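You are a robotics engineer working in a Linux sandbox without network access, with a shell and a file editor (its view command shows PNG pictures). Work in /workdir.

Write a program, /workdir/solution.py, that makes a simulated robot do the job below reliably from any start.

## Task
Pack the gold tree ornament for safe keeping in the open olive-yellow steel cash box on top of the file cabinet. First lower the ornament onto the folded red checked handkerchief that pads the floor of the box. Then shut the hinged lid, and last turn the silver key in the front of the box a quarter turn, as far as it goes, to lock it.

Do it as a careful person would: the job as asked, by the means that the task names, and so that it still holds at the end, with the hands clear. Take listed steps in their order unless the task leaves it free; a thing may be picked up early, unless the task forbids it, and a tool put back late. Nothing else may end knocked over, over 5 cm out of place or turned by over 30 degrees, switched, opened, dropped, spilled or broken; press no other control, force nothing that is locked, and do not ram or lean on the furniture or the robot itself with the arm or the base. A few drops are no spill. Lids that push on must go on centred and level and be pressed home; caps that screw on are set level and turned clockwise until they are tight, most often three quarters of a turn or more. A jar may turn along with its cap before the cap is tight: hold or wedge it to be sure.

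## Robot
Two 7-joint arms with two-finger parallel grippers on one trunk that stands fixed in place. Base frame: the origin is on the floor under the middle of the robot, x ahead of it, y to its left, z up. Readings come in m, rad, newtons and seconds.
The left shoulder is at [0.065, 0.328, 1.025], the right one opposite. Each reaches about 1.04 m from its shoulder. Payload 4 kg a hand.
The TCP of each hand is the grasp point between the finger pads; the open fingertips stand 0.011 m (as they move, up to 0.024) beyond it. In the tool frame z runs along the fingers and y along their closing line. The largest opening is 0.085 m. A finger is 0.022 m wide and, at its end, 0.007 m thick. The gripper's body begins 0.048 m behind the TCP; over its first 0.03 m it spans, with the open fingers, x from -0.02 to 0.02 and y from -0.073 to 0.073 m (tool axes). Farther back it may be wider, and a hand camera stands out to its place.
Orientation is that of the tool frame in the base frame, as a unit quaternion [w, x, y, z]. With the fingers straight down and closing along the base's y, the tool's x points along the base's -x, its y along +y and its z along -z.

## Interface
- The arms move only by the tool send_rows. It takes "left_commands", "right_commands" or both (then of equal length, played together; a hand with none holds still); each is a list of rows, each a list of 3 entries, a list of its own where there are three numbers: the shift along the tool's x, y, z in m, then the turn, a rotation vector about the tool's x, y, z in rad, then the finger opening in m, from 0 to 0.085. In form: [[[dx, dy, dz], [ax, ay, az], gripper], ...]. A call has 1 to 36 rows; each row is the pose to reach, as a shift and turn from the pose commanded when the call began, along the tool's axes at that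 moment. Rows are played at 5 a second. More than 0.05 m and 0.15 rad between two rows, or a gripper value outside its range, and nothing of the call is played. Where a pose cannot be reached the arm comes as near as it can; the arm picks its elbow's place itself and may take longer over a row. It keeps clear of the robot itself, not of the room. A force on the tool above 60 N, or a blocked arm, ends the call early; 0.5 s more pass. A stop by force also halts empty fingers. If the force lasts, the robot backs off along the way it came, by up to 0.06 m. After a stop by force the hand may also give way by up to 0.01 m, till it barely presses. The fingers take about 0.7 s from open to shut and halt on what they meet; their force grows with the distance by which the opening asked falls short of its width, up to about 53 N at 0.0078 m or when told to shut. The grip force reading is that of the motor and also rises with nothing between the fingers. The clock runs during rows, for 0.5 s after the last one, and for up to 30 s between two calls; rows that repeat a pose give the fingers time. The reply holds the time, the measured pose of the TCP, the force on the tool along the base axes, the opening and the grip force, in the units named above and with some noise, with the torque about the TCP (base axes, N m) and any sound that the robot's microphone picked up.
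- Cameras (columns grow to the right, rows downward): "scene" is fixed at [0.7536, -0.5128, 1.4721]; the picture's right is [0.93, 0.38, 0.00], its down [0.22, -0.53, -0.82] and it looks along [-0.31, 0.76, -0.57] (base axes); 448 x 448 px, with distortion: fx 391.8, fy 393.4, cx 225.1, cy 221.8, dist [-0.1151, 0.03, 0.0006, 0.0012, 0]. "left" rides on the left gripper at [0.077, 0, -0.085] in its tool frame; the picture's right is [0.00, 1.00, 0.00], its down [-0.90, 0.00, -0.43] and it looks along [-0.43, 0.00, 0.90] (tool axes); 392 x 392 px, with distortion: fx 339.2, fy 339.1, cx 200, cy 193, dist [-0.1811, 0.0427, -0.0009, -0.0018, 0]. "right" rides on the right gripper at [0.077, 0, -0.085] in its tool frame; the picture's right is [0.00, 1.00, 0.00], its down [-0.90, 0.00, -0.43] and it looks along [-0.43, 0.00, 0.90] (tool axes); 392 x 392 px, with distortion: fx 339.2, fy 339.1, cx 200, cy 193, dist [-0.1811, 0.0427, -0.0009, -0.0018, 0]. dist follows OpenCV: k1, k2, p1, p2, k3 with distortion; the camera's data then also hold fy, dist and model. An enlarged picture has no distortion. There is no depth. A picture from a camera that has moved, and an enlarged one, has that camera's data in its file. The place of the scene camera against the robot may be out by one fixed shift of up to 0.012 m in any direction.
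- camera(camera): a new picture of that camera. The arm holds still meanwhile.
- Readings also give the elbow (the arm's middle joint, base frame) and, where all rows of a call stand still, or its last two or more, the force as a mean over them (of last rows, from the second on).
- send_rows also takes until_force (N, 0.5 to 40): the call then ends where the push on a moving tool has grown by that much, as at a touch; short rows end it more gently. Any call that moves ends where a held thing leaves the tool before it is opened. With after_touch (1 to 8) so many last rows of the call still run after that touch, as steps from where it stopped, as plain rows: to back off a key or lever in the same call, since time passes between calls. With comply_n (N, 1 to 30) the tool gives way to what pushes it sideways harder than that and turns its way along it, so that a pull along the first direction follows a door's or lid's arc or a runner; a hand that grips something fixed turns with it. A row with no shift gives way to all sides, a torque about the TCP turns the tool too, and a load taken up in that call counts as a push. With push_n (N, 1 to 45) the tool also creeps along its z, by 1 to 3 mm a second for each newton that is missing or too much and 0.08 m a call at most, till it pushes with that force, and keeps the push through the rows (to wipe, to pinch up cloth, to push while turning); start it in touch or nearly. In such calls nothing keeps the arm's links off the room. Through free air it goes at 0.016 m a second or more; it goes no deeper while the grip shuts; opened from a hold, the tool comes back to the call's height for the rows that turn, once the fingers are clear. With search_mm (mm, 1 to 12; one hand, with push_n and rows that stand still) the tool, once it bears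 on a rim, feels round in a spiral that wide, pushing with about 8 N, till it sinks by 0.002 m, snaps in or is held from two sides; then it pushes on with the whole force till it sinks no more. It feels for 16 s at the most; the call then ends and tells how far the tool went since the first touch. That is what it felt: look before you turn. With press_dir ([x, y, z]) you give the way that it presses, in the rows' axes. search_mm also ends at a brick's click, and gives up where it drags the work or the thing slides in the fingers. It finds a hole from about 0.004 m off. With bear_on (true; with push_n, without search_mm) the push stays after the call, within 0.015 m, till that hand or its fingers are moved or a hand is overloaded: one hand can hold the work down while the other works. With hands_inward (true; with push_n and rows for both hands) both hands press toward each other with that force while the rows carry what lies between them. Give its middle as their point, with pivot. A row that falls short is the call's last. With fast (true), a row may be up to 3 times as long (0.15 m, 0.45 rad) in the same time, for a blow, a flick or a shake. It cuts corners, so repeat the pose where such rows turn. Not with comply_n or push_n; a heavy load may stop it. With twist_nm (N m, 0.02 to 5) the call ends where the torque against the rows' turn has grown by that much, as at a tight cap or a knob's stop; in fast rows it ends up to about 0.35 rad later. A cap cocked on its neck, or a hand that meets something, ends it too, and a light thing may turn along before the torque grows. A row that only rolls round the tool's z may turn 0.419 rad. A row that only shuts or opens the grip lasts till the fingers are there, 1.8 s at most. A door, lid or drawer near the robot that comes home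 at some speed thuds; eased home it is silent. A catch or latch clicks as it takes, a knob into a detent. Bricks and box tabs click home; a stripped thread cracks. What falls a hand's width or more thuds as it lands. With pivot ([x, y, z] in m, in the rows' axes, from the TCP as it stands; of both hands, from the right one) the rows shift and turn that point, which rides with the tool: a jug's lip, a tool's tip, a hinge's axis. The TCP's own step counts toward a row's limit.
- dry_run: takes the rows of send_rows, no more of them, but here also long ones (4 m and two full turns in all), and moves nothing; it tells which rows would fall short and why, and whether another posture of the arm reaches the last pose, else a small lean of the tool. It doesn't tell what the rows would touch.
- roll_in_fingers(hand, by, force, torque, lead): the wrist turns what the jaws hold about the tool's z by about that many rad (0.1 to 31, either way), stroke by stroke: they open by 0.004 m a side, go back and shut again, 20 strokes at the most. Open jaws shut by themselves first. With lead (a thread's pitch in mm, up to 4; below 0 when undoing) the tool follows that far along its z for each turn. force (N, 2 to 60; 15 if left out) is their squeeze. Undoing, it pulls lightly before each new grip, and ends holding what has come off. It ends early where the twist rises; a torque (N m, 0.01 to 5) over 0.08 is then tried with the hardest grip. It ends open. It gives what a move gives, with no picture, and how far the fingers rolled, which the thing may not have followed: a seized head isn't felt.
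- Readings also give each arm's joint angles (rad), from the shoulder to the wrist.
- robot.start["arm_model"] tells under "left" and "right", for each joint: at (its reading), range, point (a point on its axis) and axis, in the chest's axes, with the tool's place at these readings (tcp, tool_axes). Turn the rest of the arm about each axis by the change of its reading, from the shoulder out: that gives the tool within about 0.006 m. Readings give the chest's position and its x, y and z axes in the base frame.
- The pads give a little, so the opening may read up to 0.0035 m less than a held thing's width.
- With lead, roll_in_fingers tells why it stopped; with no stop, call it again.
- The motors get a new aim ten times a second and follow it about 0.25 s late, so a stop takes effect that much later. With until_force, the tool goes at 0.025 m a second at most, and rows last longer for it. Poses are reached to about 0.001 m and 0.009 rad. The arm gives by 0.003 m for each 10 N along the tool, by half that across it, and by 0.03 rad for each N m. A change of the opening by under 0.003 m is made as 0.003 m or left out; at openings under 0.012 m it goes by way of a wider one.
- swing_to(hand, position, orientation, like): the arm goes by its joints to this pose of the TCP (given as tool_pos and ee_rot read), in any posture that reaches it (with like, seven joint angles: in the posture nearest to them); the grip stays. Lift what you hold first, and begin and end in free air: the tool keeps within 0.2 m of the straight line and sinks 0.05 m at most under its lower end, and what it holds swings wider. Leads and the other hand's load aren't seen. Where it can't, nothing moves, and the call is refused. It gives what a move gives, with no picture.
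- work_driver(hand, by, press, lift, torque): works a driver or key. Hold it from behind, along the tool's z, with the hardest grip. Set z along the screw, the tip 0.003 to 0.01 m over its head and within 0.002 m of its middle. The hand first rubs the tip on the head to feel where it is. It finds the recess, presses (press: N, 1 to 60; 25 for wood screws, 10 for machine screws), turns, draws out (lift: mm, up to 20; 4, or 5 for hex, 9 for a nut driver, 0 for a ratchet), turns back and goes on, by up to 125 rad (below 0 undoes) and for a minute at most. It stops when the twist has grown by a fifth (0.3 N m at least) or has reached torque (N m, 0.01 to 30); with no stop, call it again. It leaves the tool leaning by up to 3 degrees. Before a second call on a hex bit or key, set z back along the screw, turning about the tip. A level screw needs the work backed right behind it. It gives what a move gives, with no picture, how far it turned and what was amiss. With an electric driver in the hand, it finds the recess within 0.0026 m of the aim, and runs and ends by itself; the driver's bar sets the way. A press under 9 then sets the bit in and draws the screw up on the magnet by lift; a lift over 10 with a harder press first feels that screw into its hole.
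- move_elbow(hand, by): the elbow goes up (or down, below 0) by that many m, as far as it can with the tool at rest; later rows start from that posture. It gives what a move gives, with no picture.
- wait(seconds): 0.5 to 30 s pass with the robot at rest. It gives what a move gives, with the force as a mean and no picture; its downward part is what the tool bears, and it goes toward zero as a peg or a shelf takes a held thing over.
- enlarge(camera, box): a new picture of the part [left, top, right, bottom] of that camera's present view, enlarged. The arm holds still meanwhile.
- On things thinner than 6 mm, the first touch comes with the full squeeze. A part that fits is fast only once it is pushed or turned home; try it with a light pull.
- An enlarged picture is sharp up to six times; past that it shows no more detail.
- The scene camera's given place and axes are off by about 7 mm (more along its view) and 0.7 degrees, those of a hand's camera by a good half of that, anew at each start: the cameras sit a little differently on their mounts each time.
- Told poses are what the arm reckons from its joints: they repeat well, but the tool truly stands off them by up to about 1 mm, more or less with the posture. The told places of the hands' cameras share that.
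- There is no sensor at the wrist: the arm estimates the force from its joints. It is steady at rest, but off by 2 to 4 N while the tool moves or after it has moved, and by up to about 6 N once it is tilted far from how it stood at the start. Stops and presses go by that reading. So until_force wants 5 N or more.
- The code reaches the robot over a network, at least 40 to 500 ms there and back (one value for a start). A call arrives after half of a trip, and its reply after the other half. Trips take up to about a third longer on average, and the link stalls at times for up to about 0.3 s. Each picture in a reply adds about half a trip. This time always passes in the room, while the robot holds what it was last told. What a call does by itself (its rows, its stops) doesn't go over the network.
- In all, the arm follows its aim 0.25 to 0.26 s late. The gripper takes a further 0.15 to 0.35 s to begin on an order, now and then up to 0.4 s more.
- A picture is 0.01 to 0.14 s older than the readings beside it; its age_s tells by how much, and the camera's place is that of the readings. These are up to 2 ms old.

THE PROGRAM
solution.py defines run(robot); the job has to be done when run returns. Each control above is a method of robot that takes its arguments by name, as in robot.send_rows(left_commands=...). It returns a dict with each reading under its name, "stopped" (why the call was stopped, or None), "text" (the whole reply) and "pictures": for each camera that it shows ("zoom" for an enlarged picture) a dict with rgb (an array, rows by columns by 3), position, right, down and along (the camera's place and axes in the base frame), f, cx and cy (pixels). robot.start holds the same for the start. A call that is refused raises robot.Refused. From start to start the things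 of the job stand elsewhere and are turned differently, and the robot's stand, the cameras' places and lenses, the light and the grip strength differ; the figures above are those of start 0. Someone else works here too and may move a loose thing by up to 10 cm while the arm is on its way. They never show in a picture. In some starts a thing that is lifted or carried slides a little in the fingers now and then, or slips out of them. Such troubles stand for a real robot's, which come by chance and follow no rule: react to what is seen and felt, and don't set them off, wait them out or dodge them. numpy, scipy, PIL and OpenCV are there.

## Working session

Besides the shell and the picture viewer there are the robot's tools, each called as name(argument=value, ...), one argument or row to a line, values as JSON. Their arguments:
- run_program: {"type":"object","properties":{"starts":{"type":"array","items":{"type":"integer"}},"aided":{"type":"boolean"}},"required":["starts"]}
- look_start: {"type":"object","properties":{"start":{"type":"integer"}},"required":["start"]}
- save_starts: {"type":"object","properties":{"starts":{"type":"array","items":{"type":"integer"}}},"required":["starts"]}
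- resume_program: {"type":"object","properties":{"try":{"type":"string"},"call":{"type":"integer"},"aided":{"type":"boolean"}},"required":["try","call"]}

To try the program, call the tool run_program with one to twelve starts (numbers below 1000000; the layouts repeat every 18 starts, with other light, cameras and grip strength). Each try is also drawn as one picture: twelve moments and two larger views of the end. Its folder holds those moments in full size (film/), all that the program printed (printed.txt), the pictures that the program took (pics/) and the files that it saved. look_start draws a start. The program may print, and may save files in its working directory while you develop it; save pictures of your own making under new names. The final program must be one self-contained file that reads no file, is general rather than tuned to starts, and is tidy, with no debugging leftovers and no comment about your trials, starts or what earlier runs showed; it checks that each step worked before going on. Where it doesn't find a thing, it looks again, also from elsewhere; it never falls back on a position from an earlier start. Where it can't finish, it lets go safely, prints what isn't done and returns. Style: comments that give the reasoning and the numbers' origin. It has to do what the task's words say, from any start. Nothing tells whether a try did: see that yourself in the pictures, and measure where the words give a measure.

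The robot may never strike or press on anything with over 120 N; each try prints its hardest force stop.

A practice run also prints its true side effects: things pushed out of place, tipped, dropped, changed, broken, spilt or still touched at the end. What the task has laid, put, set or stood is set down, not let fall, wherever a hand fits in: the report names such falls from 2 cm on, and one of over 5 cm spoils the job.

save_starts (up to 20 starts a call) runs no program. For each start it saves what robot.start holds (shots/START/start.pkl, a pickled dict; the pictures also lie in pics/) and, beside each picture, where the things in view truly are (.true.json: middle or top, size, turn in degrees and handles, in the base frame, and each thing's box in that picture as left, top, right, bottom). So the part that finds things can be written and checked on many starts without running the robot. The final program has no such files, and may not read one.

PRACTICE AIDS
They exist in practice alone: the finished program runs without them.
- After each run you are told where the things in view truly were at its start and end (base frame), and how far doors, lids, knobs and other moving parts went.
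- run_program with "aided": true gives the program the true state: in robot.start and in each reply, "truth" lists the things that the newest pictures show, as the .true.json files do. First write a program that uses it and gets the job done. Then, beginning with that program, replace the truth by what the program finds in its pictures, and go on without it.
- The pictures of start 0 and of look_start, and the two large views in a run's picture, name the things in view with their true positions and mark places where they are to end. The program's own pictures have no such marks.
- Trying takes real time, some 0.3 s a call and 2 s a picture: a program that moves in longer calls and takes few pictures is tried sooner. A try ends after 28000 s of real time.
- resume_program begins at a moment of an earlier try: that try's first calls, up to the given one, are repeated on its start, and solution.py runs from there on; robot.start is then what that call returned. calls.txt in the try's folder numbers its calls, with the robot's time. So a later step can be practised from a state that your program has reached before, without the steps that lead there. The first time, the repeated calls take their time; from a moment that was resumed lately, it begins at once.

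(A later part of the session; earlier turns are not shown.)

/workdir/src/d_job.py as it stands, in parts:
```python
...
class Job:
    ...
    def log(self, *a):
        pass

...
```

run_program(
  starts=[200,201,202,203,204,205,206,207,208,209,210,211],
)

```text
start 200: the program ran to its end; ended at 176 s after 109 calls; force stops 0; side effects: none; picture: runs/026_start200/film.png
truly, at the start (base frame, m): tree ornament middle [0.684, 0.048, 0.77], turned -135.0 degrees; folded handkerchief middle [0.457, 0.118, 0.741], turned -135.0 degrees; cash box lid middle [0.553, 0.214, 0.886], turned to 105.0 degrees (shut 0.0, open 105.0); cash box key middle [0.386, 0.047, 0.778], turned to 90.0 degrees (shut 0.0, open 90.0); cash box middle [0.457, 0.118, 0.768], turned -45.0 degrees
truly, at the end (base frame, m): cash box lid middle [0.457, 0.12, 0.826], turned to -0.0 degrees (shut 0.0, open 105.0); cash box middle [0.457, 0.121, 0.768], turned -45.0 degrees
truly, parts that move: cash box lid turns from 0 (shut) to 105 (open) degrees: 105 at the start, -0 to 105 on the way, -0 at the end; cash box key turns from 0 (shut) to 90 (open) degrees: 90 at the start, -0 to 90 on the way, 0 at the end
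Done: the ornament is packed, and the box is shut and locked.

start 201: the program ran to its end; ended at 185 s after 109 calls; force stops 0; side effects: none; picture: runs/026_start201/film.png
truly, at the start (base frame, m): tree ornament middle [0.841, 0.134, 0.77], turned -135.0 degrees; folded handkerchief middle [0.614, 0.204, 0.741], turned -135.0 degrees; cash box lid middle [0.71, 0.3, 0.886], turned to 105.0 degrees (shut 0.0, open 105.0); cash box key middle [0.543, 0.133, 0.778], turned to 90.0 degrees (shut 0.0, open 90.0)
truly, at the end (base frame, m): cash box lid middle [0.615, 0.206, 0.826], turned to -0.0 degrees (shut 0.0, open 105.0); cash box key middle [0.544, 0.135, 0.778], turned to -0.0 degrees (shut 0.0, open 90.0); cash box middle [0.616, 0.207, 0.768], turned -45.0 degrees
truly, parts that move: cash box lid turns from 0 (shut) to 105 (open) degrees: 105 at the start, -0 to 105 on the way, -0 at the end; cash box key turns from 0 (shut) to 90 (open) degrees: 90 at the start, -0 to 90 on the way, -0 at the end
Done: the ornament is packed, and the box is shut and locked.

start 202: the program ran to its end; ended at 214 s after 109 calls; force stops 0; side effects: none; picture: runs/026_start202/film.png
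truly, at the start (base frame, m): tree ornament middle [0.786, 0.149, 0.77], turned -135.0 degrees; folded handkerchief middle [0.559, 0.22, 0.741], turned -135.0 degrees; cash box lid middle [0.655, 0.316, 0.886], turned to 105.0 degrees (shut 0.0, open 105.0); cash box key middle [0.488, 0.148, 0.778], turned to 90.0 degrees (shut 0.0, open 90.0); cash box middle [0.559, 0.22, 0.768], turned -45.0 degrees
truly, at the end (base frame, m): cash box lid middle [0.558, 0.22, 0.826], turned to -0.0 degrees (shut 0.0, open 105.0); cash box key middle [0.488, 0.149, 0.778], turned to 0.0 degrees (shut 0.0, open 90.0); cash box middle [0.559, 0.221, 0.768], turned -45.0 degrees
truly, parts that move: cash box lid turns from 0 (shut) to 105 (open) degrees: 105 at the start, 0 to 105 on the way, -0 at the end; cash box key turns from 0 (shut) to 90 (open) degrees: 90 at the start, -0 to 90 on the way, 0 at the end
Done: the ornament is packed, and the box is shut and locked.

start 203: the program ran to its end; ended at 206 s after 109 calls; force stops 0; side effects: none; picture: runs/026_start203/film.png
truly, at the start (base frame, m): tree ornament middle [0.67, 0.034, 0.77], turned -135.0 degrees; folded handkerchief middle [0.444, 0.105, 0.741], turned -135.0 degrees; cash box lid middle [0.54, 0.2, 0.886], turned to 105.0 degrees (shut 0.0, open 105.0); cash box key middle [0.372, 0.033, 0.778], turned to 90.0 degrees (shut 0.0, open 90.0); cash box middle [0.444, 0.105, 0.768], turned -45.0 degrees
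truly, at the end (base frame, m): cash box lid middle [0.443, 0.106, 0.826], turned to -0.0 degrees (shut 0.0, open 105.0); cash box key middle [0.372, 0.035, 0.778], turned to -0.0 degrees (shut 0.0, open 90.0); cash box middle [0.444, 0.106, 0.768], turned -45.0 degrees
truly, parts that move: cash box lid turns from 0 (shut) to 105 (open) degrees: 105 at the start, 0 to 105 on the way, -0 at the end; cash box key turns from 0 (shut) to 90 (open) degrees: 90 at the start, -0 to 90 on the way, -0 at the end
Done: the ornament is packed, and the box is shut and locked.

start 204: the program ran to its end; ended at 192 s after 109 calls; force stops 0; side effects: none; picture: runs/026_start204/film.png
truly, at the start (base frame, m): tree ornament middle [0.711, 0.075, 0.77], turned -135.0 degrees; folded handkerchief middle [0.485, 0.146, 0.741], turned -135.0 degrees; cash box lid middle [0.581, 0.241, 0.886], turned to 105.0 degrees (shut 0.0, open 105.0); cash box key middle [0.413, 0.074, 0.778], turned to 90.0 degrees (shut 0.0, open 90.0); cash box middle [0.485, 0.146, 0.768], turned -45.0 degrees
truly, at the end (base frame, m): cash box lid middle [0.486, 0.147, 0.826], turned to -0.0 degrees (shut 0.0, open 105.0); cash box key middle [0.415, 0.077, 0.778], turned to -0.0 degrees (shut 0.0, open 90.0); cash box middle [0.487, 0.148, 0.768], turned -45.0 degrees
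truly, parts that move: cash box lid turns from 0 (shut) to 105 (open) degrees: 105 at the start, -0 to 105 on the way, -0 at the end; cash box key turns from 0 (shut) to 90 (open) degrees: 90 at the start, -0 to 90 on the way, -0 at the end
Done: the ornament is packed, and the box is shut and locked.

start 205: the program ran to its end; ended at 166 s after 95 calls; force stops 0; side effects: none; picture: runs/026_start205/film.png
truly, at the start (base frame, m): tree ornament middle [0.891, 0.184, 0.77], turned -135.0 degrees; folded handkerchief middle [0.665, 0.255, 0.741], turned -135.0 degrees; cash box lid middle [0.76, 0.35, 0.886], turned to 105.0 degrees (shut 0.0, open 105.0); cash box key middle [0.593, 0.183, 0.778], turned to 90.0 degrees (shut 0.0, open 90.0); cash box middle [0.665, 0.255, 0.768], turned -45.0 degrees
truly, at the end (base frame, m): cash box lid middle [0.663, 0.255, 0.826], turned to -0.0 degrees (shut 0.0, open 105.0); cash box key middle [0.593, 0.184, 0.778], turned to 0.0 degrees (shut 0.0, open 90.0); cash box middle [0.664, 0.256, 0.768], turned -45.0 degrees
truly, parts that move: cash box lid turns from 0 (shut) to 105 (open) degrees: 105 at the start, -0 to 105 on the way, -0 at the end; cash box key turns from 0 (shut) to 90 (open) degrees: 90 at the start, -0 to 90 on the way, 0 at the end
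Done: the ornament is packed, and the box is shut and locked.

start 206: the program ran to its end; ended at 206 s after 112 calls; force stops 0; side effects: none; picture: runs/026_start206/film.png
truly, at the start (base frame, m): tree ornament middle [0.792, 0.085, 0.77], turned -135.0 degrees; folded handkerchief middle [0.566, 0.156, 0.741], turned -135.0 degrees; cash box lid middle [0.661, 0.251, 0.886], turned to 105.0 degrees (shut 0.0, open 105.0); cash box key middle [0.494, 0.084, 0.778], turned to 90.0 degrees (shut 0.0, open 90.0)
truly, at the end (base frame, m): cash box lid middle [0.566, 0.16, 0.826], turned to -0.0 degrees (shut 0.0, open 105.0); cash box key middle [0.495, 0.09, 0.778], turned to 0.0 degrees (shut 0.0, open 90.0); cash box middle [0.567, 0.161, 0.768], turned -45.0 degrees
truly, parts that move: cash box lid turns from 0 (shut) to 105 (open) degrees: 105 at the start, -0 to 105 on the way, -0 at the end; cash box key turns from 0 (shut) to 90 (open) degrees: 90 at the start, -0 to 90 on the way, 0 at the end
Done: the ornament is packed, and the box is shut and locked.

start 207: the program ran to its end; ended at 181 s after 109 calls; force stops 0; side effects: none; picture: runs/026_start207/film.png
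truly, at the start (base frame, m): tree ornament middle [0.716, 0.009, 0.77], turned -135.0 degrees; folded handkerchief middle [0.49, 0.08, 0.741], turned -135.0 degrees; cash box lid middle [0.586, 0.175, 0.886], turned to 105.0 degrees (shut 0.0, open 105.0); cash box key middle [0.418, 0.008, 0.778], turned to 90.0 degrees (shut 0.0, open 90.0); cash box middle [0.49, 0.08, 0.768], turned -45.0 degrees
truly, at the end (base frame, m): cash box lid middle [0.489, 0.081, 0.826], turned to -0.0 degrees (shut 0.0, open 105.0); cash box key middle [0.418, 0.01, 0.778], turned to 0.0 degrees (shut 0.0, open 90.0); cash box middle [0.49, 0.081, 0.768], turned -45.0 degrees
truly, parts that move: cash box lid turns from 0 (shut) to 105 (open) degrees: 105 at the start, -0 to 105 on the way, -0 at the end; cash box key turns from 0 (shut) to 90 (open) degrees: 90 at the start, -0 to 90 on the way, 0 at the end
Done: the ornament is packed, and the box is shut and locked.

start 208: the program ran to its end; ended at 232 s after 122 calls; force stops 0; side effects: none; picture: runs/026_start208/film.png
truly, at the start (base frame, m): tree ornament middle [0.893, 0.115, 0.77], turned -135.0 degrees; folded handkerchief middle [0.667, 0.186, 0.741], turned -135.0 degrees; cash box lid middle [0.762, 0.282, 0.886], turned to 105.0 degrees (shut 0.0, open 105.0); cash box key middle [0.595, 0.114, 0.778], turned to 90.0 degrees (shut 0.0, open 90.0)
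truly, at the end (base frame, m): cash box lid middle [0.667, 0.187, 0.826], turned to -0.0 degrees (shut 0.0, open 105.0); cash box key middle [0.596, 0.116, 0.778], turned to -0.0 degrees (shut 0.0, open 90.0); cash box middle [0.667, 0.188, 0.768], turned -45.0 degrees
truly, parts that move: cash box lid turns from 0 (shut) to 105 (open) degrees: 105 at the start, 0 to 105 on the way, -0 at the end; cash box key turns from 0 (shut) to 90 (open) degrees: 90 at the start, -0 to 90 on the way, -0 at the end
pack: the ornament has moved
Done: the ornament is packed, and the box is shut and locked.

start 209: the program ran to its end; ended at 177 s after 109 calls; force stops 0; side effects: none; picture: runs/026_start209/film.png
truly, at the start (base frame, m): tree ornament middle [0.897, 0.12, 0.77], turned -135.0 degrees; folded handkerchief middle [0.671, 0.19, 0.741], turned -135.0 degrees; cash box lid middle [0.767, 0.286, 0.886], turned to 105.0 degrees (shut 0.0, open 105.0); cash box key middle [0.599, 0.119, 0.778], turned to 90.0 degrees (shut 0.0, open 90.0)
truly, at the end (base frame, m): cash box lid middle [0.671, 0.19, 0.826], turned to -0.0 degrees (shut 0.0, open 105.0); cash box key middle [0.6, 0.12, 0.778], turned to -0.0 degrees (shut 0.0, open 90.0); cash box middle [0.672, 0.191, 0.768], turned -45.0 degrees
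truly, parts that move: cash box lid turns from 0 (shut) to 105 (open) degrees: 105 at the start, 0 to 105 on the way, -0 at the end; cash box key turns from 0 (shut) to 90 (open) degrees: 90 at the start, -0 to 90 on the way, -0 at the end
Done: the ornament is packed, and the box is shut and locked.

start 210: the program ran to its end; ended at 193 s after 109 calls; force stops 0; side effects: none; picture: runs/026_start210/film.png
truly, at the start (base frame, m): tree ornament middle [0.851, 0.074, 0.77], turned -135.0 degrees; folded handkerchief middle [0.625, 0.144, 0.741], turned -135.0 degrees; cash box lid middle [0.721, 0.24, 0.886], turned to 105.0 degrees (shut 0.0, open 105.0); cash box key middle [0.553, 0.073, 0.778], turned to 90.0 degrees (shut 0.0, open 90.0)
truly, at the end (base frame, m): cash box lid middle [0.626, 0.144, 0.826], turned to -0.0 degrees (shut 0.0, open 105.0); cash box key middle [0.556, 0.072, 0.778], turned to 0.0 degrees (shut 0.0, open 90.0); cash box middle [0.627, 0.145, 0.768], turned -44.0 degrees
truly, parts that move: cash box lid turns from 0 (shut) to 105 (open) degrees: 105 at the start, -0 to 105 on the way, -0 at the end; cash box key turns from 0 (shut) to 90 (open) degrees: 90 at the start, -0 to 90 on the way, 0 at the end
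Done: the ornament is packed, and the box is shut and locked.

start 211: the program ran to its end; ended at 170 s after 109 calls; force stops 0; side effects: none; picture: runs/026_start211/film.png
truly, at the start (base frame, m): tree ornament middle [0.884, 0.106, 0.77], turned -135.0 degrees; folded handkerchief middle [0.658, 0.177, 0.741], turned -135.0 degrees; cash box lid middle [0.753, 0.272, 0.886], turned to 105.0 degrees (shut 0.0, open 105.0); cash box key middle [0.586, 0.105, 0.778], turned to 90.0 degrees (shut 0.0, open 90.0)
truly, at the end (base frame, m): cash box lid middle [0.658, 0.177, 0.826], turned to -0.0 degrees (shut 0.0, open 105.0); cash box key middle [0.587, 0.106, 0.778], turned to 0.0 degrees (shut 0.0, open 90.0); cash box middle [0.658, 0.178, 0.768], turned -45.0 degrees; fabric bundle middle [0.366, 0.832, 1.156], turned -47.0 degrees; fabric bundle middle [0.366, 0.834, 1.136], turned -43.0 degrees; fabric bundle middle [0.366, 0.834, 1.116], turned -45.0 degrees
truly, parts that move: cash box lid turns from 0 (shut) to 105 (open) degrees: 105 at the start, 0 to 105 on the way, -0 at the end; cash box key turns from 0 (shut) to 90 (open) degrees: 90 at the start, -0 to 90 on the way, 0 at the end
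Done: the ornament is packed, and the box is shut and locked.
```

```bash
cd /workdir && ls runs/026_start206 runs/026_start206/pics | head -60; sed -n 1,200p runs/026_start206/calls.txt | cut -c1-140 | sed -n 38,75p
```

```text
runs/026_start206:
calls.txt
film
film.png
pics
printed.txt
solution.py

runs/026_start206/pics:
000_left.json
000_left.png
000_right.json
000_right.png
000_scene.json
000_scene.png
001_scene.json
001_scene.png
010_left.json
010_left.png
014_left.json
014_left.png
017_left.json
017_left.png
018_scene.json
018_scene.png
021_left.json
021_left.png
025_left.json
025_left.png
026_scene.json
026_scene.png
030_left.json
030_left.png
033_left.json
033_left.png
035_left.json
035_left.png
039_left.json
039_left.png
040_scene.json
040_scene.png
044_left.json
044_left.png
045_scene.json
045_scene.png
055_left.json
055_left.png
056_scene.json
056_scene.png
059_left.json
059_left.png
060_scene.json
060_scene.png
078_left.json
078_left.png
079_scene.json
079_scene.png
087_right.json
087_right.png
091_right.json
38 72.7 s send_rows
39 76.2 s send_rows
40 78.7 s send_rows
41 81.2 s send_rows
42 83.2 s send_rows
43 83.6 s dry_run
44 86.0 s send_rows
45 86.3 s camera
46 86.7 s camera
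47 87.4 s dry_run
48 89.0 s send_rows
49 89.4 s camera
50 89.8 s camera
51 90.4 s dry_run
52 93.6 s send_rows
53 96.5 s send_rows
54 98.9 s send_rows
55 104.9 s send_rows
56 107.9 s send_rows
57 110.3 s send_rows
58 112.9 s send_rows
59 113.2 s dry_run
60 114.7 s send_rows
61 119.3 s swing_to
62 119.7 s dry_run
63 121.2 s send_rows
64 121.5 s camera
65 121.9 s camera
66 123.5 s send_rows
67 126.3 s swing_to
68 127.5 s send_rows
69 131.1 s swing_to
70 131.4 s dry_run
71 134.6 s send_rows
72 134.8 s camera
73 135.3 s dry_run
74 138.5 s send_rows
75 138.8 s camera
```

```bash
cd /workdir && cat > dev/lastopen.py <<'E'
import sys,glob,numpy as np,cv2
from PIL import Image
out=sys.argv[1]; ims=[]
for d in sorted(sum([glob.glob('runs/'+a) for a in sys.argv[2:]],[])):
    best=None
    for f in sorted(glob.glob(d+'/pics/*.png')):
        if 'scene' in f: continue
        a=np.array(Image.open(f).convert('RGB')).astype(float)+4; r,g,b=np.moveaxis(a,2,0)
        red=(np.log(r/g)>0.33)&(np.log(r/g)-np.log(g/b)>0.12)&(r>90); gold=(np.log(g/b)>1.0)&(np.log(r/g)>0.15)&(r>110)
        c=np.s_[100:300,100:300]
        if red[c].sum()>1000 and gold[c].sum()>400: best=f
    im=np.array(Image.open(best).convert('RGB'))[46:346,46:346].copy() if best else np.zeros((300,300,3),np.uint8)
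    cv2.putText(im,d.split('_')[1]+' '+(best or '').split('/')[-1][:-4],(3,14),0,0.5,(255,0,255),1); ims.append(im)
while len(ims)%4: ims.append(0*ims[0])
Image.fromarray(np.vstack([np.hstack(ims[i:i+4]) for i in range(0,len(ims),4)])).save(out)
E
python3 dev/lastopen.py /tmp/lo.png '026*'
```

```text
(no output)
```

View /tmp/lo.png

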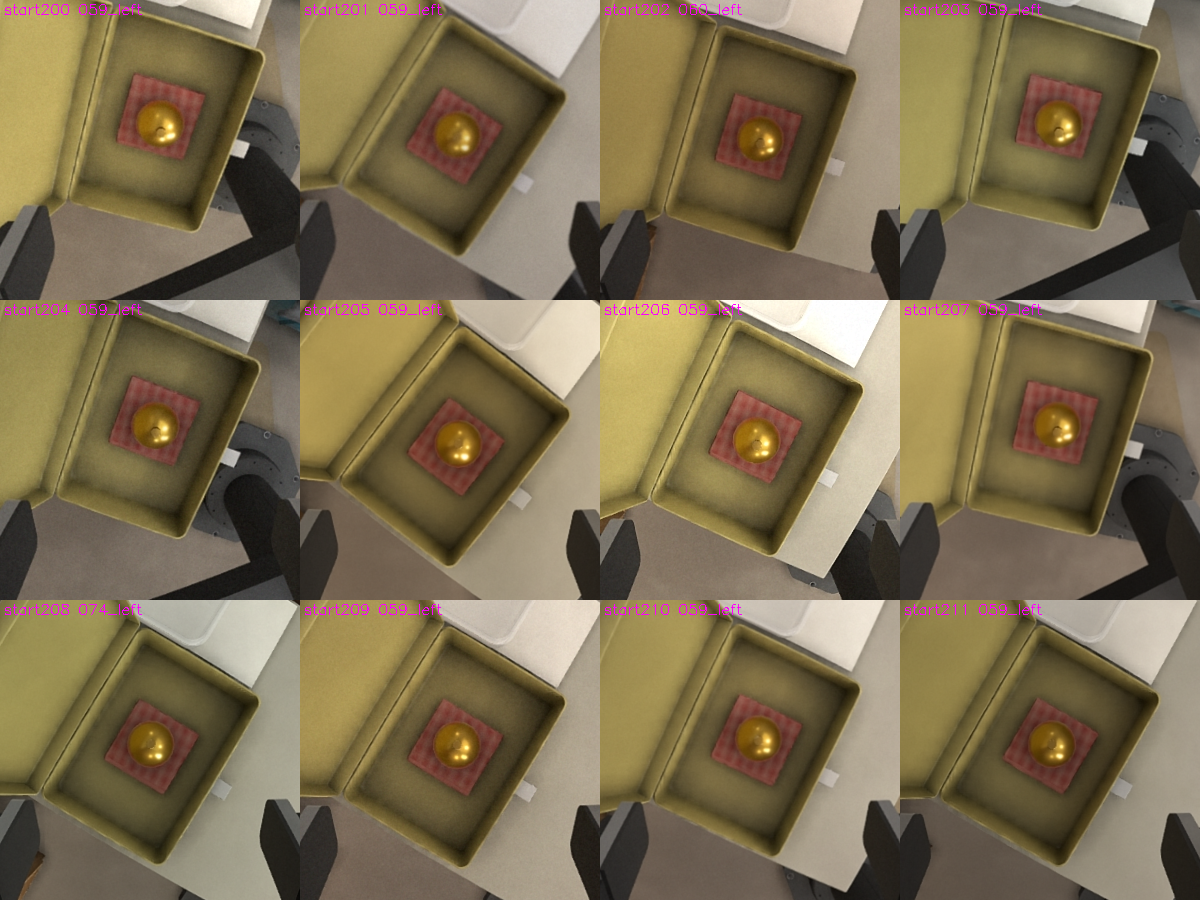

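View /workdir/runs/026_start208/film.png

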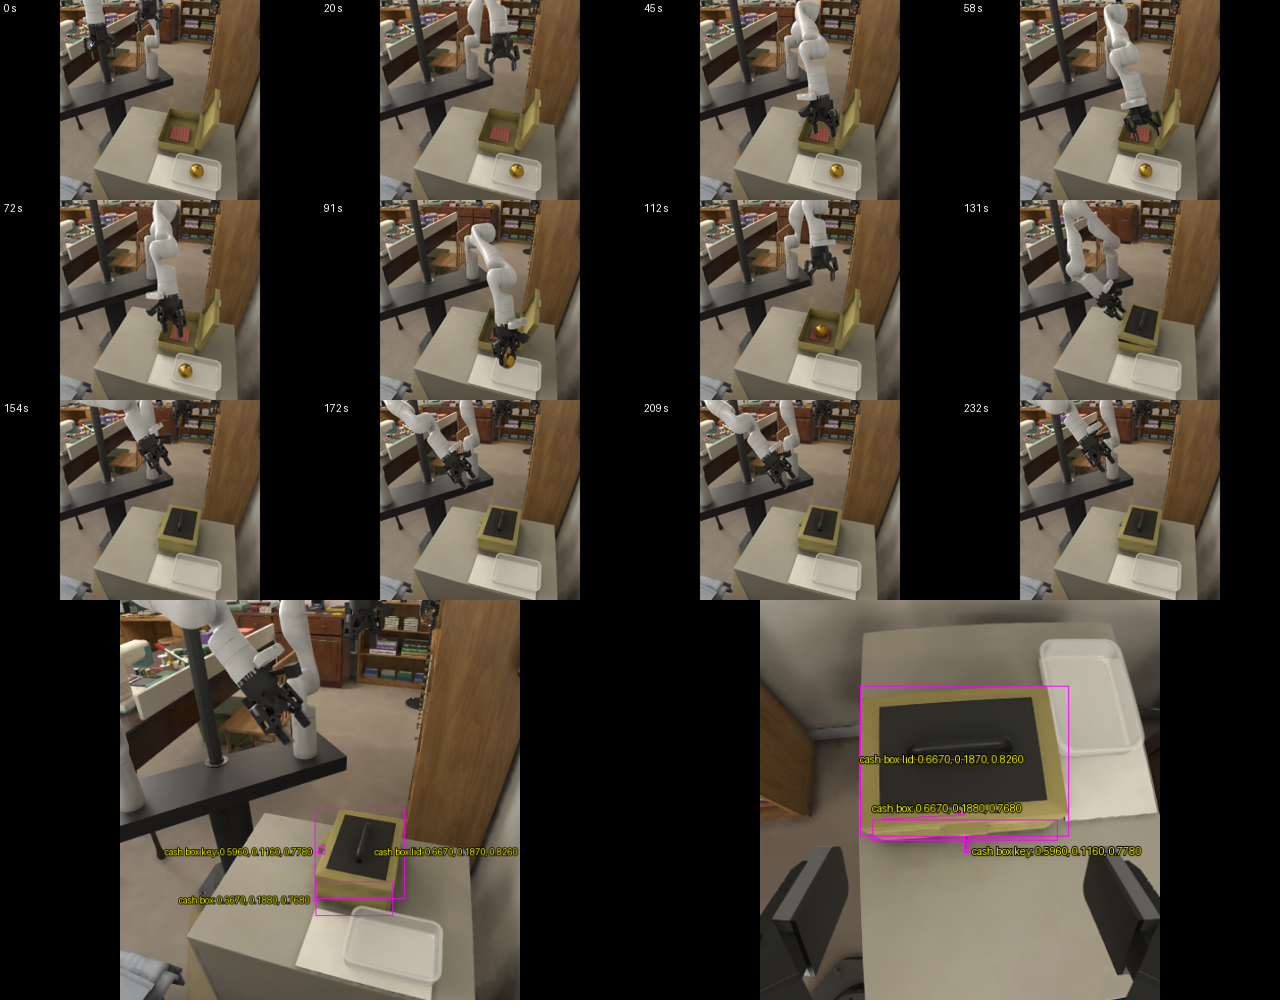

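run_program(
  starts=[212,213,214,215,216,217,4811,15673,70234,333331,512009,987654],
)

```text
start 212: the program ran to its end; ended at 185 s after 109 calls; force stops 0; side effects: none; picture: runs/027_start212/film.png
truly, at the start (base frame, m): tree ornament middle [0.755, 0.119, 0.77], turned -135.0 degrees; folded handkerchief middle [0.529, 0.19, 0.741], turned -135.0 degrees; cash box lid middle [0.624, 0.285, 0.886], turned to 105.0 degrees (shut 0.0, open 105.0); cash box key middle [0.457, 0.118, 0.778], turned to 90.0 degrees (shut 0.0, open 90.0); cash box middle [0.529, 0.19, 0.768], turned -45.0 degrees
truly, at the end (base frame, m): cash box lid middle [0.528, 0.192, 0.826], turned to -0.0 degrees (shut 0.0, open 105.0); cash box key middle [0.457, 0.122, 0.778], turned to 0.0 degrees (shut 0.0, open 90.0); cash box middle [0.529, 0.193, 0.768], turned -45.0 degrees
truly, parts that move: cash box lid turns from 0 (shut) to 105 (open) degrees: 105 at the start, -0 to 105 on the way, -0 at the end; cash box key turns from 0 (shut) to 90 (open) degrees: 90 at the start, -0 to 90 on the way, 0 at the end
Done: the ornament is packed, and the box is shut and locked.

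start 213: the program ran to its end; ended at 177 s after 109 calls; force stops 0; side effects: none; picture: runs/027_start213/film.png
truly, at the start (base frame, m): tree ornament middle [0.774, 0.067, 0.77], turned -135.0 degrees; folded handkerchief middle [0.547, 0.137, 0.741], turned -135.0 degrees; cash box lid middle [0.643, 0.233, 0.886], turned to 105.0 degrees (shut 0.0, open 105.0); cash box key middle [0.476, 0.066, 0.778], turned to 90.0 degrees (shut 0.0, open 90.0)
truly, at the end (base frame, m): cash box lid middle [0.548, 0.138, 0.826], turned to -0.0 degrees (shut 0.0, open 105.0); cash box key middle [0.477, 0.067, 0.778], turned to 0.0 degrees (shut 0.0, open 90.0); cash box middle [0.548, 0.139, 0.768], turned -44.0 degrees
truly, parts that move: cash box lid turns from 0 (shut) to 105 (open) degrees: 105 at the start, -0 to 105 on the way, -0 at the end; cash box key turns from 0 (shut) to 90 (open) degrees: 90 at the start, -0 to 90 on the way, 0 at the end
Done: the ornament is packed, and the box is shut and locked.

start 214: the program ran to its end; ended at 234 s after 109 calls; force stops 0; side effects: none; picture: runs/027_start214/film.png
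truly, at the start (base frame, m): tree ornament middle [0.735, 0.028, 0.77], turned -135.0 degrees; folded handkerchief middle [0.509, 0.099, 0.741], turned -135.0 degrees; cash box lid middle [0.605, 0.195, 0.886], turned to 105.0 degrees (shut 0.0, open 105.0); cash box key middle [0.438, 0.027, 0.778], turned to 90.0 degrees (shut 0.0, open 90.0)
truly, at the end (base frame, m): cash box lid middle [0.509, 0.101, 0.826], turned to -0.0 degrees (shut 0.0, open 105.0); cash box middle [0.51, 0.102, 0.768], turned -45.0 degrees
truly, parts that move: cash box lid turns from 0 (shut) to 105 (open) degrees: 105 at the start, 0 to 105 on the way, -0 at the end; cash box key turns from 0 (shut) to 90 (open) degrees: 90 at the start, -0 to 90 on the way, 0 at the end
Done: the ornament is packed, and the box is shut and locked.

start 215: the program ran to its end; ended at 196 s after 109 calls; force stops 0; side effects: none; picture: runs/027_start215/film.png
truly, at the start (base frame, m): tree ornament middle [0.735, 0.028, 0.77], turned -135.0 degrees; folded handkerchief middle [0.509, 0.099, 0.741], turned -135.0 degrees; cash box lid middle [0.605, 0.195, 0.886], turned to 105.0 degrees (shut 0.0, open 105.0); cash box key middle [0.438, 0.027, 0.778], turned to 90.0 degrees (shut 0.0, open 90.0); cash box middle [0.509, 0.099, 0.768], turned -45.0 degrees
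truly, at the end (base frame, m): cash box lid middle [0.509, 0.1, 0.826], turned to -0.0 degrees (shut 0.0, open 105.0); cash box key middle [0.437, 0.03, 0.778], turned to 0.0 degrees (shut 0.0, open 90.0); cash box middle [0.509, 0.101, 0.768], turned -45.0 degrees
truly, parts that move: cash box lid turns from 0 (shut) to 105 (open) degrees: 105 at the start, 0 to 105 on the way, -0 at the end; cash box key turns from 0 (shut) to 90 (open) degrees: 90 at the start, -0 to 90 on the way, 0 at the end
Done: the ornament is packed, and the box is shut and locked.

start 216: the program ran to its end; ended at 263 s after 148 calls; force stops 0; side effects: none; picture: runs/027_start216/film.png
truly, at the start (base frame, m): tree ornament middle [0.819, 0.112, 0.77], turned -135.0 degrees; folded handkerchief middle [0.593, 0.183, 0.741], turned -135.0 degrees; cash box lid middle [0.688, 0.278, 0.886], turned to 105.0 degrees (shut 0.0, open 105.0); cash box key middle [0.521, 0.111, 0.778], turned to 90.0 degrees (shut 0.0, open 90.0)
truly, at the end (base frame, m): cash box lid middle [0.592, 0.184, 0.826], turned to -0.0 degrees (shut 0.0, open 105.0); cash box key middle [0.522, 0.113, 0.778], turned to 0.0 degrees (shut 0.0, open 90.0); cash box middle [0.593, 0.185, 0.768], turned -45.0 degrees
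truly, parts that move: cash box lid turns from 0 (shut) to 105 (open) degrees: 105 at the start, -0 to 105 on the way, -0 at the end; cash box key turns from 0 (shut) to 90 (open) degrees: 90 at the start, -0 to 90 on the way, 0 at the end
pack: the ornament has moved
Done: the ornament is packed, and the box is shut and locked.

start 217: the program ran to its end; ended at 175 s after 109 calls; force stops 0; side effects: none; picture: runs/027_start217/film.png
truly, at the start (base frame, m): tree ornament middle [0.733, 0.096, 0.77], turned -135.0 degrees; folded handkerchief middle [0.506, 0.167, 0.741], turned -135.0 degrees; cash box lid middle [0.602, 0.263, 0.886], turned to 105.0 degrees (shut 0.0, open 105.0); cash box key middle [0.435, 0.095, 0.778], turned to 90.0 degrees (shut 0.0, open 90.0); cash box middle [0.506, 0.167, 0.768], turned -45.0 degrees
truly, at the end (base frame, m): cash box lid middle [0.508, 0.166, 0.826], turned to -0.0 degrees (shut 0.0, open 105.0); cash box key middle [0.437, 0.095, 0.778], turned to 0.0 degrees (shut 0.0, open 90.0); cash box middle [0.508, 0.167, 0.768], turned -45.0 degrees
truly, parts that move: cash box lid turns from 0 (shut) to 105 (open) degrees: 105 at the start, 0 to 105 on the way, -0 at the end; cash box key turns from 0 (shut) to 90 (open) degrees: 90 at the start, -0 to 90 on the way, 0 at the end
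Done: the ornament is packed, and the box is shut and locked.

start 4811: the program ran to its end; ended at 192 s after 109 calls; force stops 0; side effects: none; picture: runs/027_start4811/film.png
truly, at the start (base frame, m): tree ornament middle [0.67, 0.034, 0.77], turned -135.0 degrees; folded handkerchief middle [0.444, 0.105, 0.741], turned -135.0 degrees; cash box lid middle [0.54, 0.2, 0.886], turned to 105.0 degrees (shut 0.0, open 105.0); cash box key middle [0.372, 0.033, 0.778], turned to 90.0 degrees (shut 0.0, open 90.0); cash box middle [0.444, 0.105, 0.768], turned -45.0 degrees; writing pad middle [0.644, -0.01, 0.735], turned -45.0 degrees; clear tray middle [0.67, 0.034, 0.757], turned -45.0 degrees
truly, at the end (base frame, m): cash box lid middle [0.443, 0.105, 0.826], turned to -0.0 degrees (shut 0.0, open 105.0); cash box key middle [0.373, 0.034, 0.778], turned to 0.0 degrees (shut 0.0, open 90.0); cash box middle [0.444, 0.106, 0.768], turned -45.0 degrees
truly, parts that move: cash box lid turns from 0 (shut) to 105 (open) degrees: 105 at the start, 0 to 105 on the way, -0 at the end; cash box key turns from 0 (shut) to 90 (open) degrees: 90 at the start, -0 to 90 on the way, 0 at the end
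Done: the ornament is packed, and the box is shut and locked.

start 15673: the program ran to its end; ended at 191 s after 109 calls; force stops 0; side effects: none; picture: runs/027_start15673/film.png
truly, at the start (base frame, m): tree ornament middle [0.884, 0.106, 0.77], turned -135.0 degrees; folded handkerchief middle [0.658, 0.177, 0.741], turned -135.0 degrees; cash box lid middle [0.753, 0.272, 0.886], turned to 105.0 degrees (shut 0.0, open 105.0); cash box key middle [0.586, 0.105, 0.778], turned to 90.0 degrees (shut 0.0, open 90.0)
truly, at the end (base frame, m): cash box lid middle [0.658, 0.178, 0.826], turned to -0.0 degrees (shut 0.0, open 105.0); cash box key middle [0.588, 0.106, 0.778], turned to -0.0 degrees (shut 0.0, open 90.0); cash box middle [0.659, 0.178, 0.768], turned -45.0 degrees
truly, parts that move: cash box lid turns from 0 (shut) to 105 (open) degrees: 105 at the start, -0 to 105 on the way, -0 at the end; cash box key turns from 0 (shut) to 90 (open) degrees: 90 at the start, -0 to 90 on the way, -0 at the end
Done: the ornament is packed, and the box is shut and locked.

start 70234: the program ran to its end; ended at 220 s after 129 calls; force stops 0; side effects: none; picture: runs/027_start70234/film.png
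truly, at the start (base frame, m): tree ornament middle [0.735, 0.028, 0.77], turned -135.0 degrees; folded handkerchief middle [0.509, 0.099, 0.741], turned -135.0 degrees; cash box lid middle [0.605, 0.195, 0.886], turned to 105.0 degrees (shut 0.0, open 105.0); cash box key middle [0.438, 0.027, 0.778], turned to 90.0 degrees (shut 0.0, open 90.0)
truly, at the end (base frame, m): cash box lid middle [0.508, 0.101, 0.826], turned to -0.0 degrees (shut 0.0, open 105.0); cash box middle [0.509, 0.102, 0.768], turned -45.0 degrees
truly, parts that move: cash box lid turns from 0 (shut) to 105 (open) degrees: 105 at the start, -0 to 105 on the way, -0 at the end; cash box key turns from 0 (shut) to 90 (open) degrees: 90 at the start, -0 to 90 on the way, 0 at the end
pack: the ornament has moved
Done: the ornament is packed, and the box is shut and locked.

start 333331: the program ran to its end; ended at 192 s after 110 calls; force stops 0; side effects: none; picture: runs/027_start333331/film.png
truly, at the start (base frame, m): tree ornament middle [0.891, 0.184, 0.77], turned -135.0 degrees; folded handkerchief middle [0.665, 0.255, 0.741], turned -135.0 degrees; cash box lid middle [0.76, 0.35, 0.886], turned to 105.0 degrees (shut 0.0, open 105.0); cash box key middle [0.593, 0.183, 0.778], turned to 90.0 degrees (shut 0.0, open 90.0)
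truly, at the end (base frame, m): cash box lid middle [0.664, 0.254, 0.826], turned to -0.0 degrees (shut 0.0, open 105.0); cash box key middle [0.593, 0.182, 0.778], turned to 0.0 degrees (shut 0.0, open 90.0); cash box middle [0.665, 0.255, 0.768], turned -45.0 degrees
truly, parts that move: cash box lid turns from 0 (shut) to 105 (open) degrees: 105 at the start, 0 to 105 on the way, -0 at the end; cash box key turns from 0 (shut) to 90 (open) degrees: 90 at the start, -0 to 90 on the way, 0 at the end
pack: the ornament has moved
Done: the ornament is packed, and the box is shut and locked.

start 512009: the program ran to its end; ended at 178 s after 109 calls; force stops 0; side effects: none; picture: runs/027_start512009/film.png
truly, at the start (base frame, m): tree ornament middle [0.735, 0.028, 0.77], turned -135.0 degrees; folded handkerchief middle [0.509, 0.099, 0.741], turned -135.0 degrees; cash box lid middle [0.605, 0.195, 0.886], turned to 105.0 degrees (shut 0.0, open 105.0); cash box key middle [0.438, 0.027, 0.778], turned to 90.0 degrees (shut 0.0, open 90.0)
truly, at the end (base frame, m): cash box lid middle [0.509, 0.099, 0.826], turned to -0.0 degrees (shut 0.0, open 105.0); cash box key middle [0.438, 0.028, 0.778], turned to 0.0 degrees (shut 0.0, open 90.0); cash box middle [0.51, 0.1, 0.768], turned -45.0 degrees
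truly, parts that move: cash box lid turns from 0 (shut) to 105 (open) degrees: 105 at the start, -0 to 105 on the way, -0 at the end; cash box key turns from 0 (shut) to 90 (open) degrees: 90 at the start, -0 to 90 on the way, 0 at the end
Done: the ornament is packed, and the box is shut and locked.

start 987654: the program ran to its end; ended at 188 s after 109 calls; force stops 0; side effects: none; picture: runs/027_start987654/film.png
truly, at the start (base frame, m): tree ornament middle [0.851, 0.074, 0.77], turned -135.0 degrees; folded handkerchief middle [0.625, 0.144, 0.741], turned -135.0 degrees; cash box lid middle [0.721, 0.24, 0.886], turned to 105.0 degrees (shut 0.0, open 105.0); cash box key middle [0.553, 0.073, 0.778], turned to 90.0 degrees (shut 0.0, open 90.0)
truly, at the end (base frame, m): cash box lid middle [0.625, 0.143, 0.826], turned to -0.0 degrees (shut 0.0, open 105.0); cash box key middle [0.554, 0.073, 0.778], turned to 0.0 degrees (shut 0.0, open 90.0); cash box middle [0.626, 0.144, 0.768], turned -45.0 degrees; fabric bundle middle [0.366, 0.832, 1.156], turned -47.0 degrees; fabric bundle middle [0.366, 0.834, 1.136], turned -43.0 degrees; fabric bundle middle [0.366, 0.834, 1.116], turned -45.0 degrees
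truly, parts that move: cash box lid turns from 0 (shut) to 105 (open) degrees: 105 at the start, 0 to 105 on the way, -0 at the end; cash box key turns from 0 (shut) to 90 (open) degrees: 90 at the start, -0 to 90 on the way, 0 at the end
Done: the ornament is packed, and the box is shut and locked.
```

```bash
cd /workdir && python3 dev/lastopen.py /tmp/lo.png '027*'
```

```text
(no output)
```

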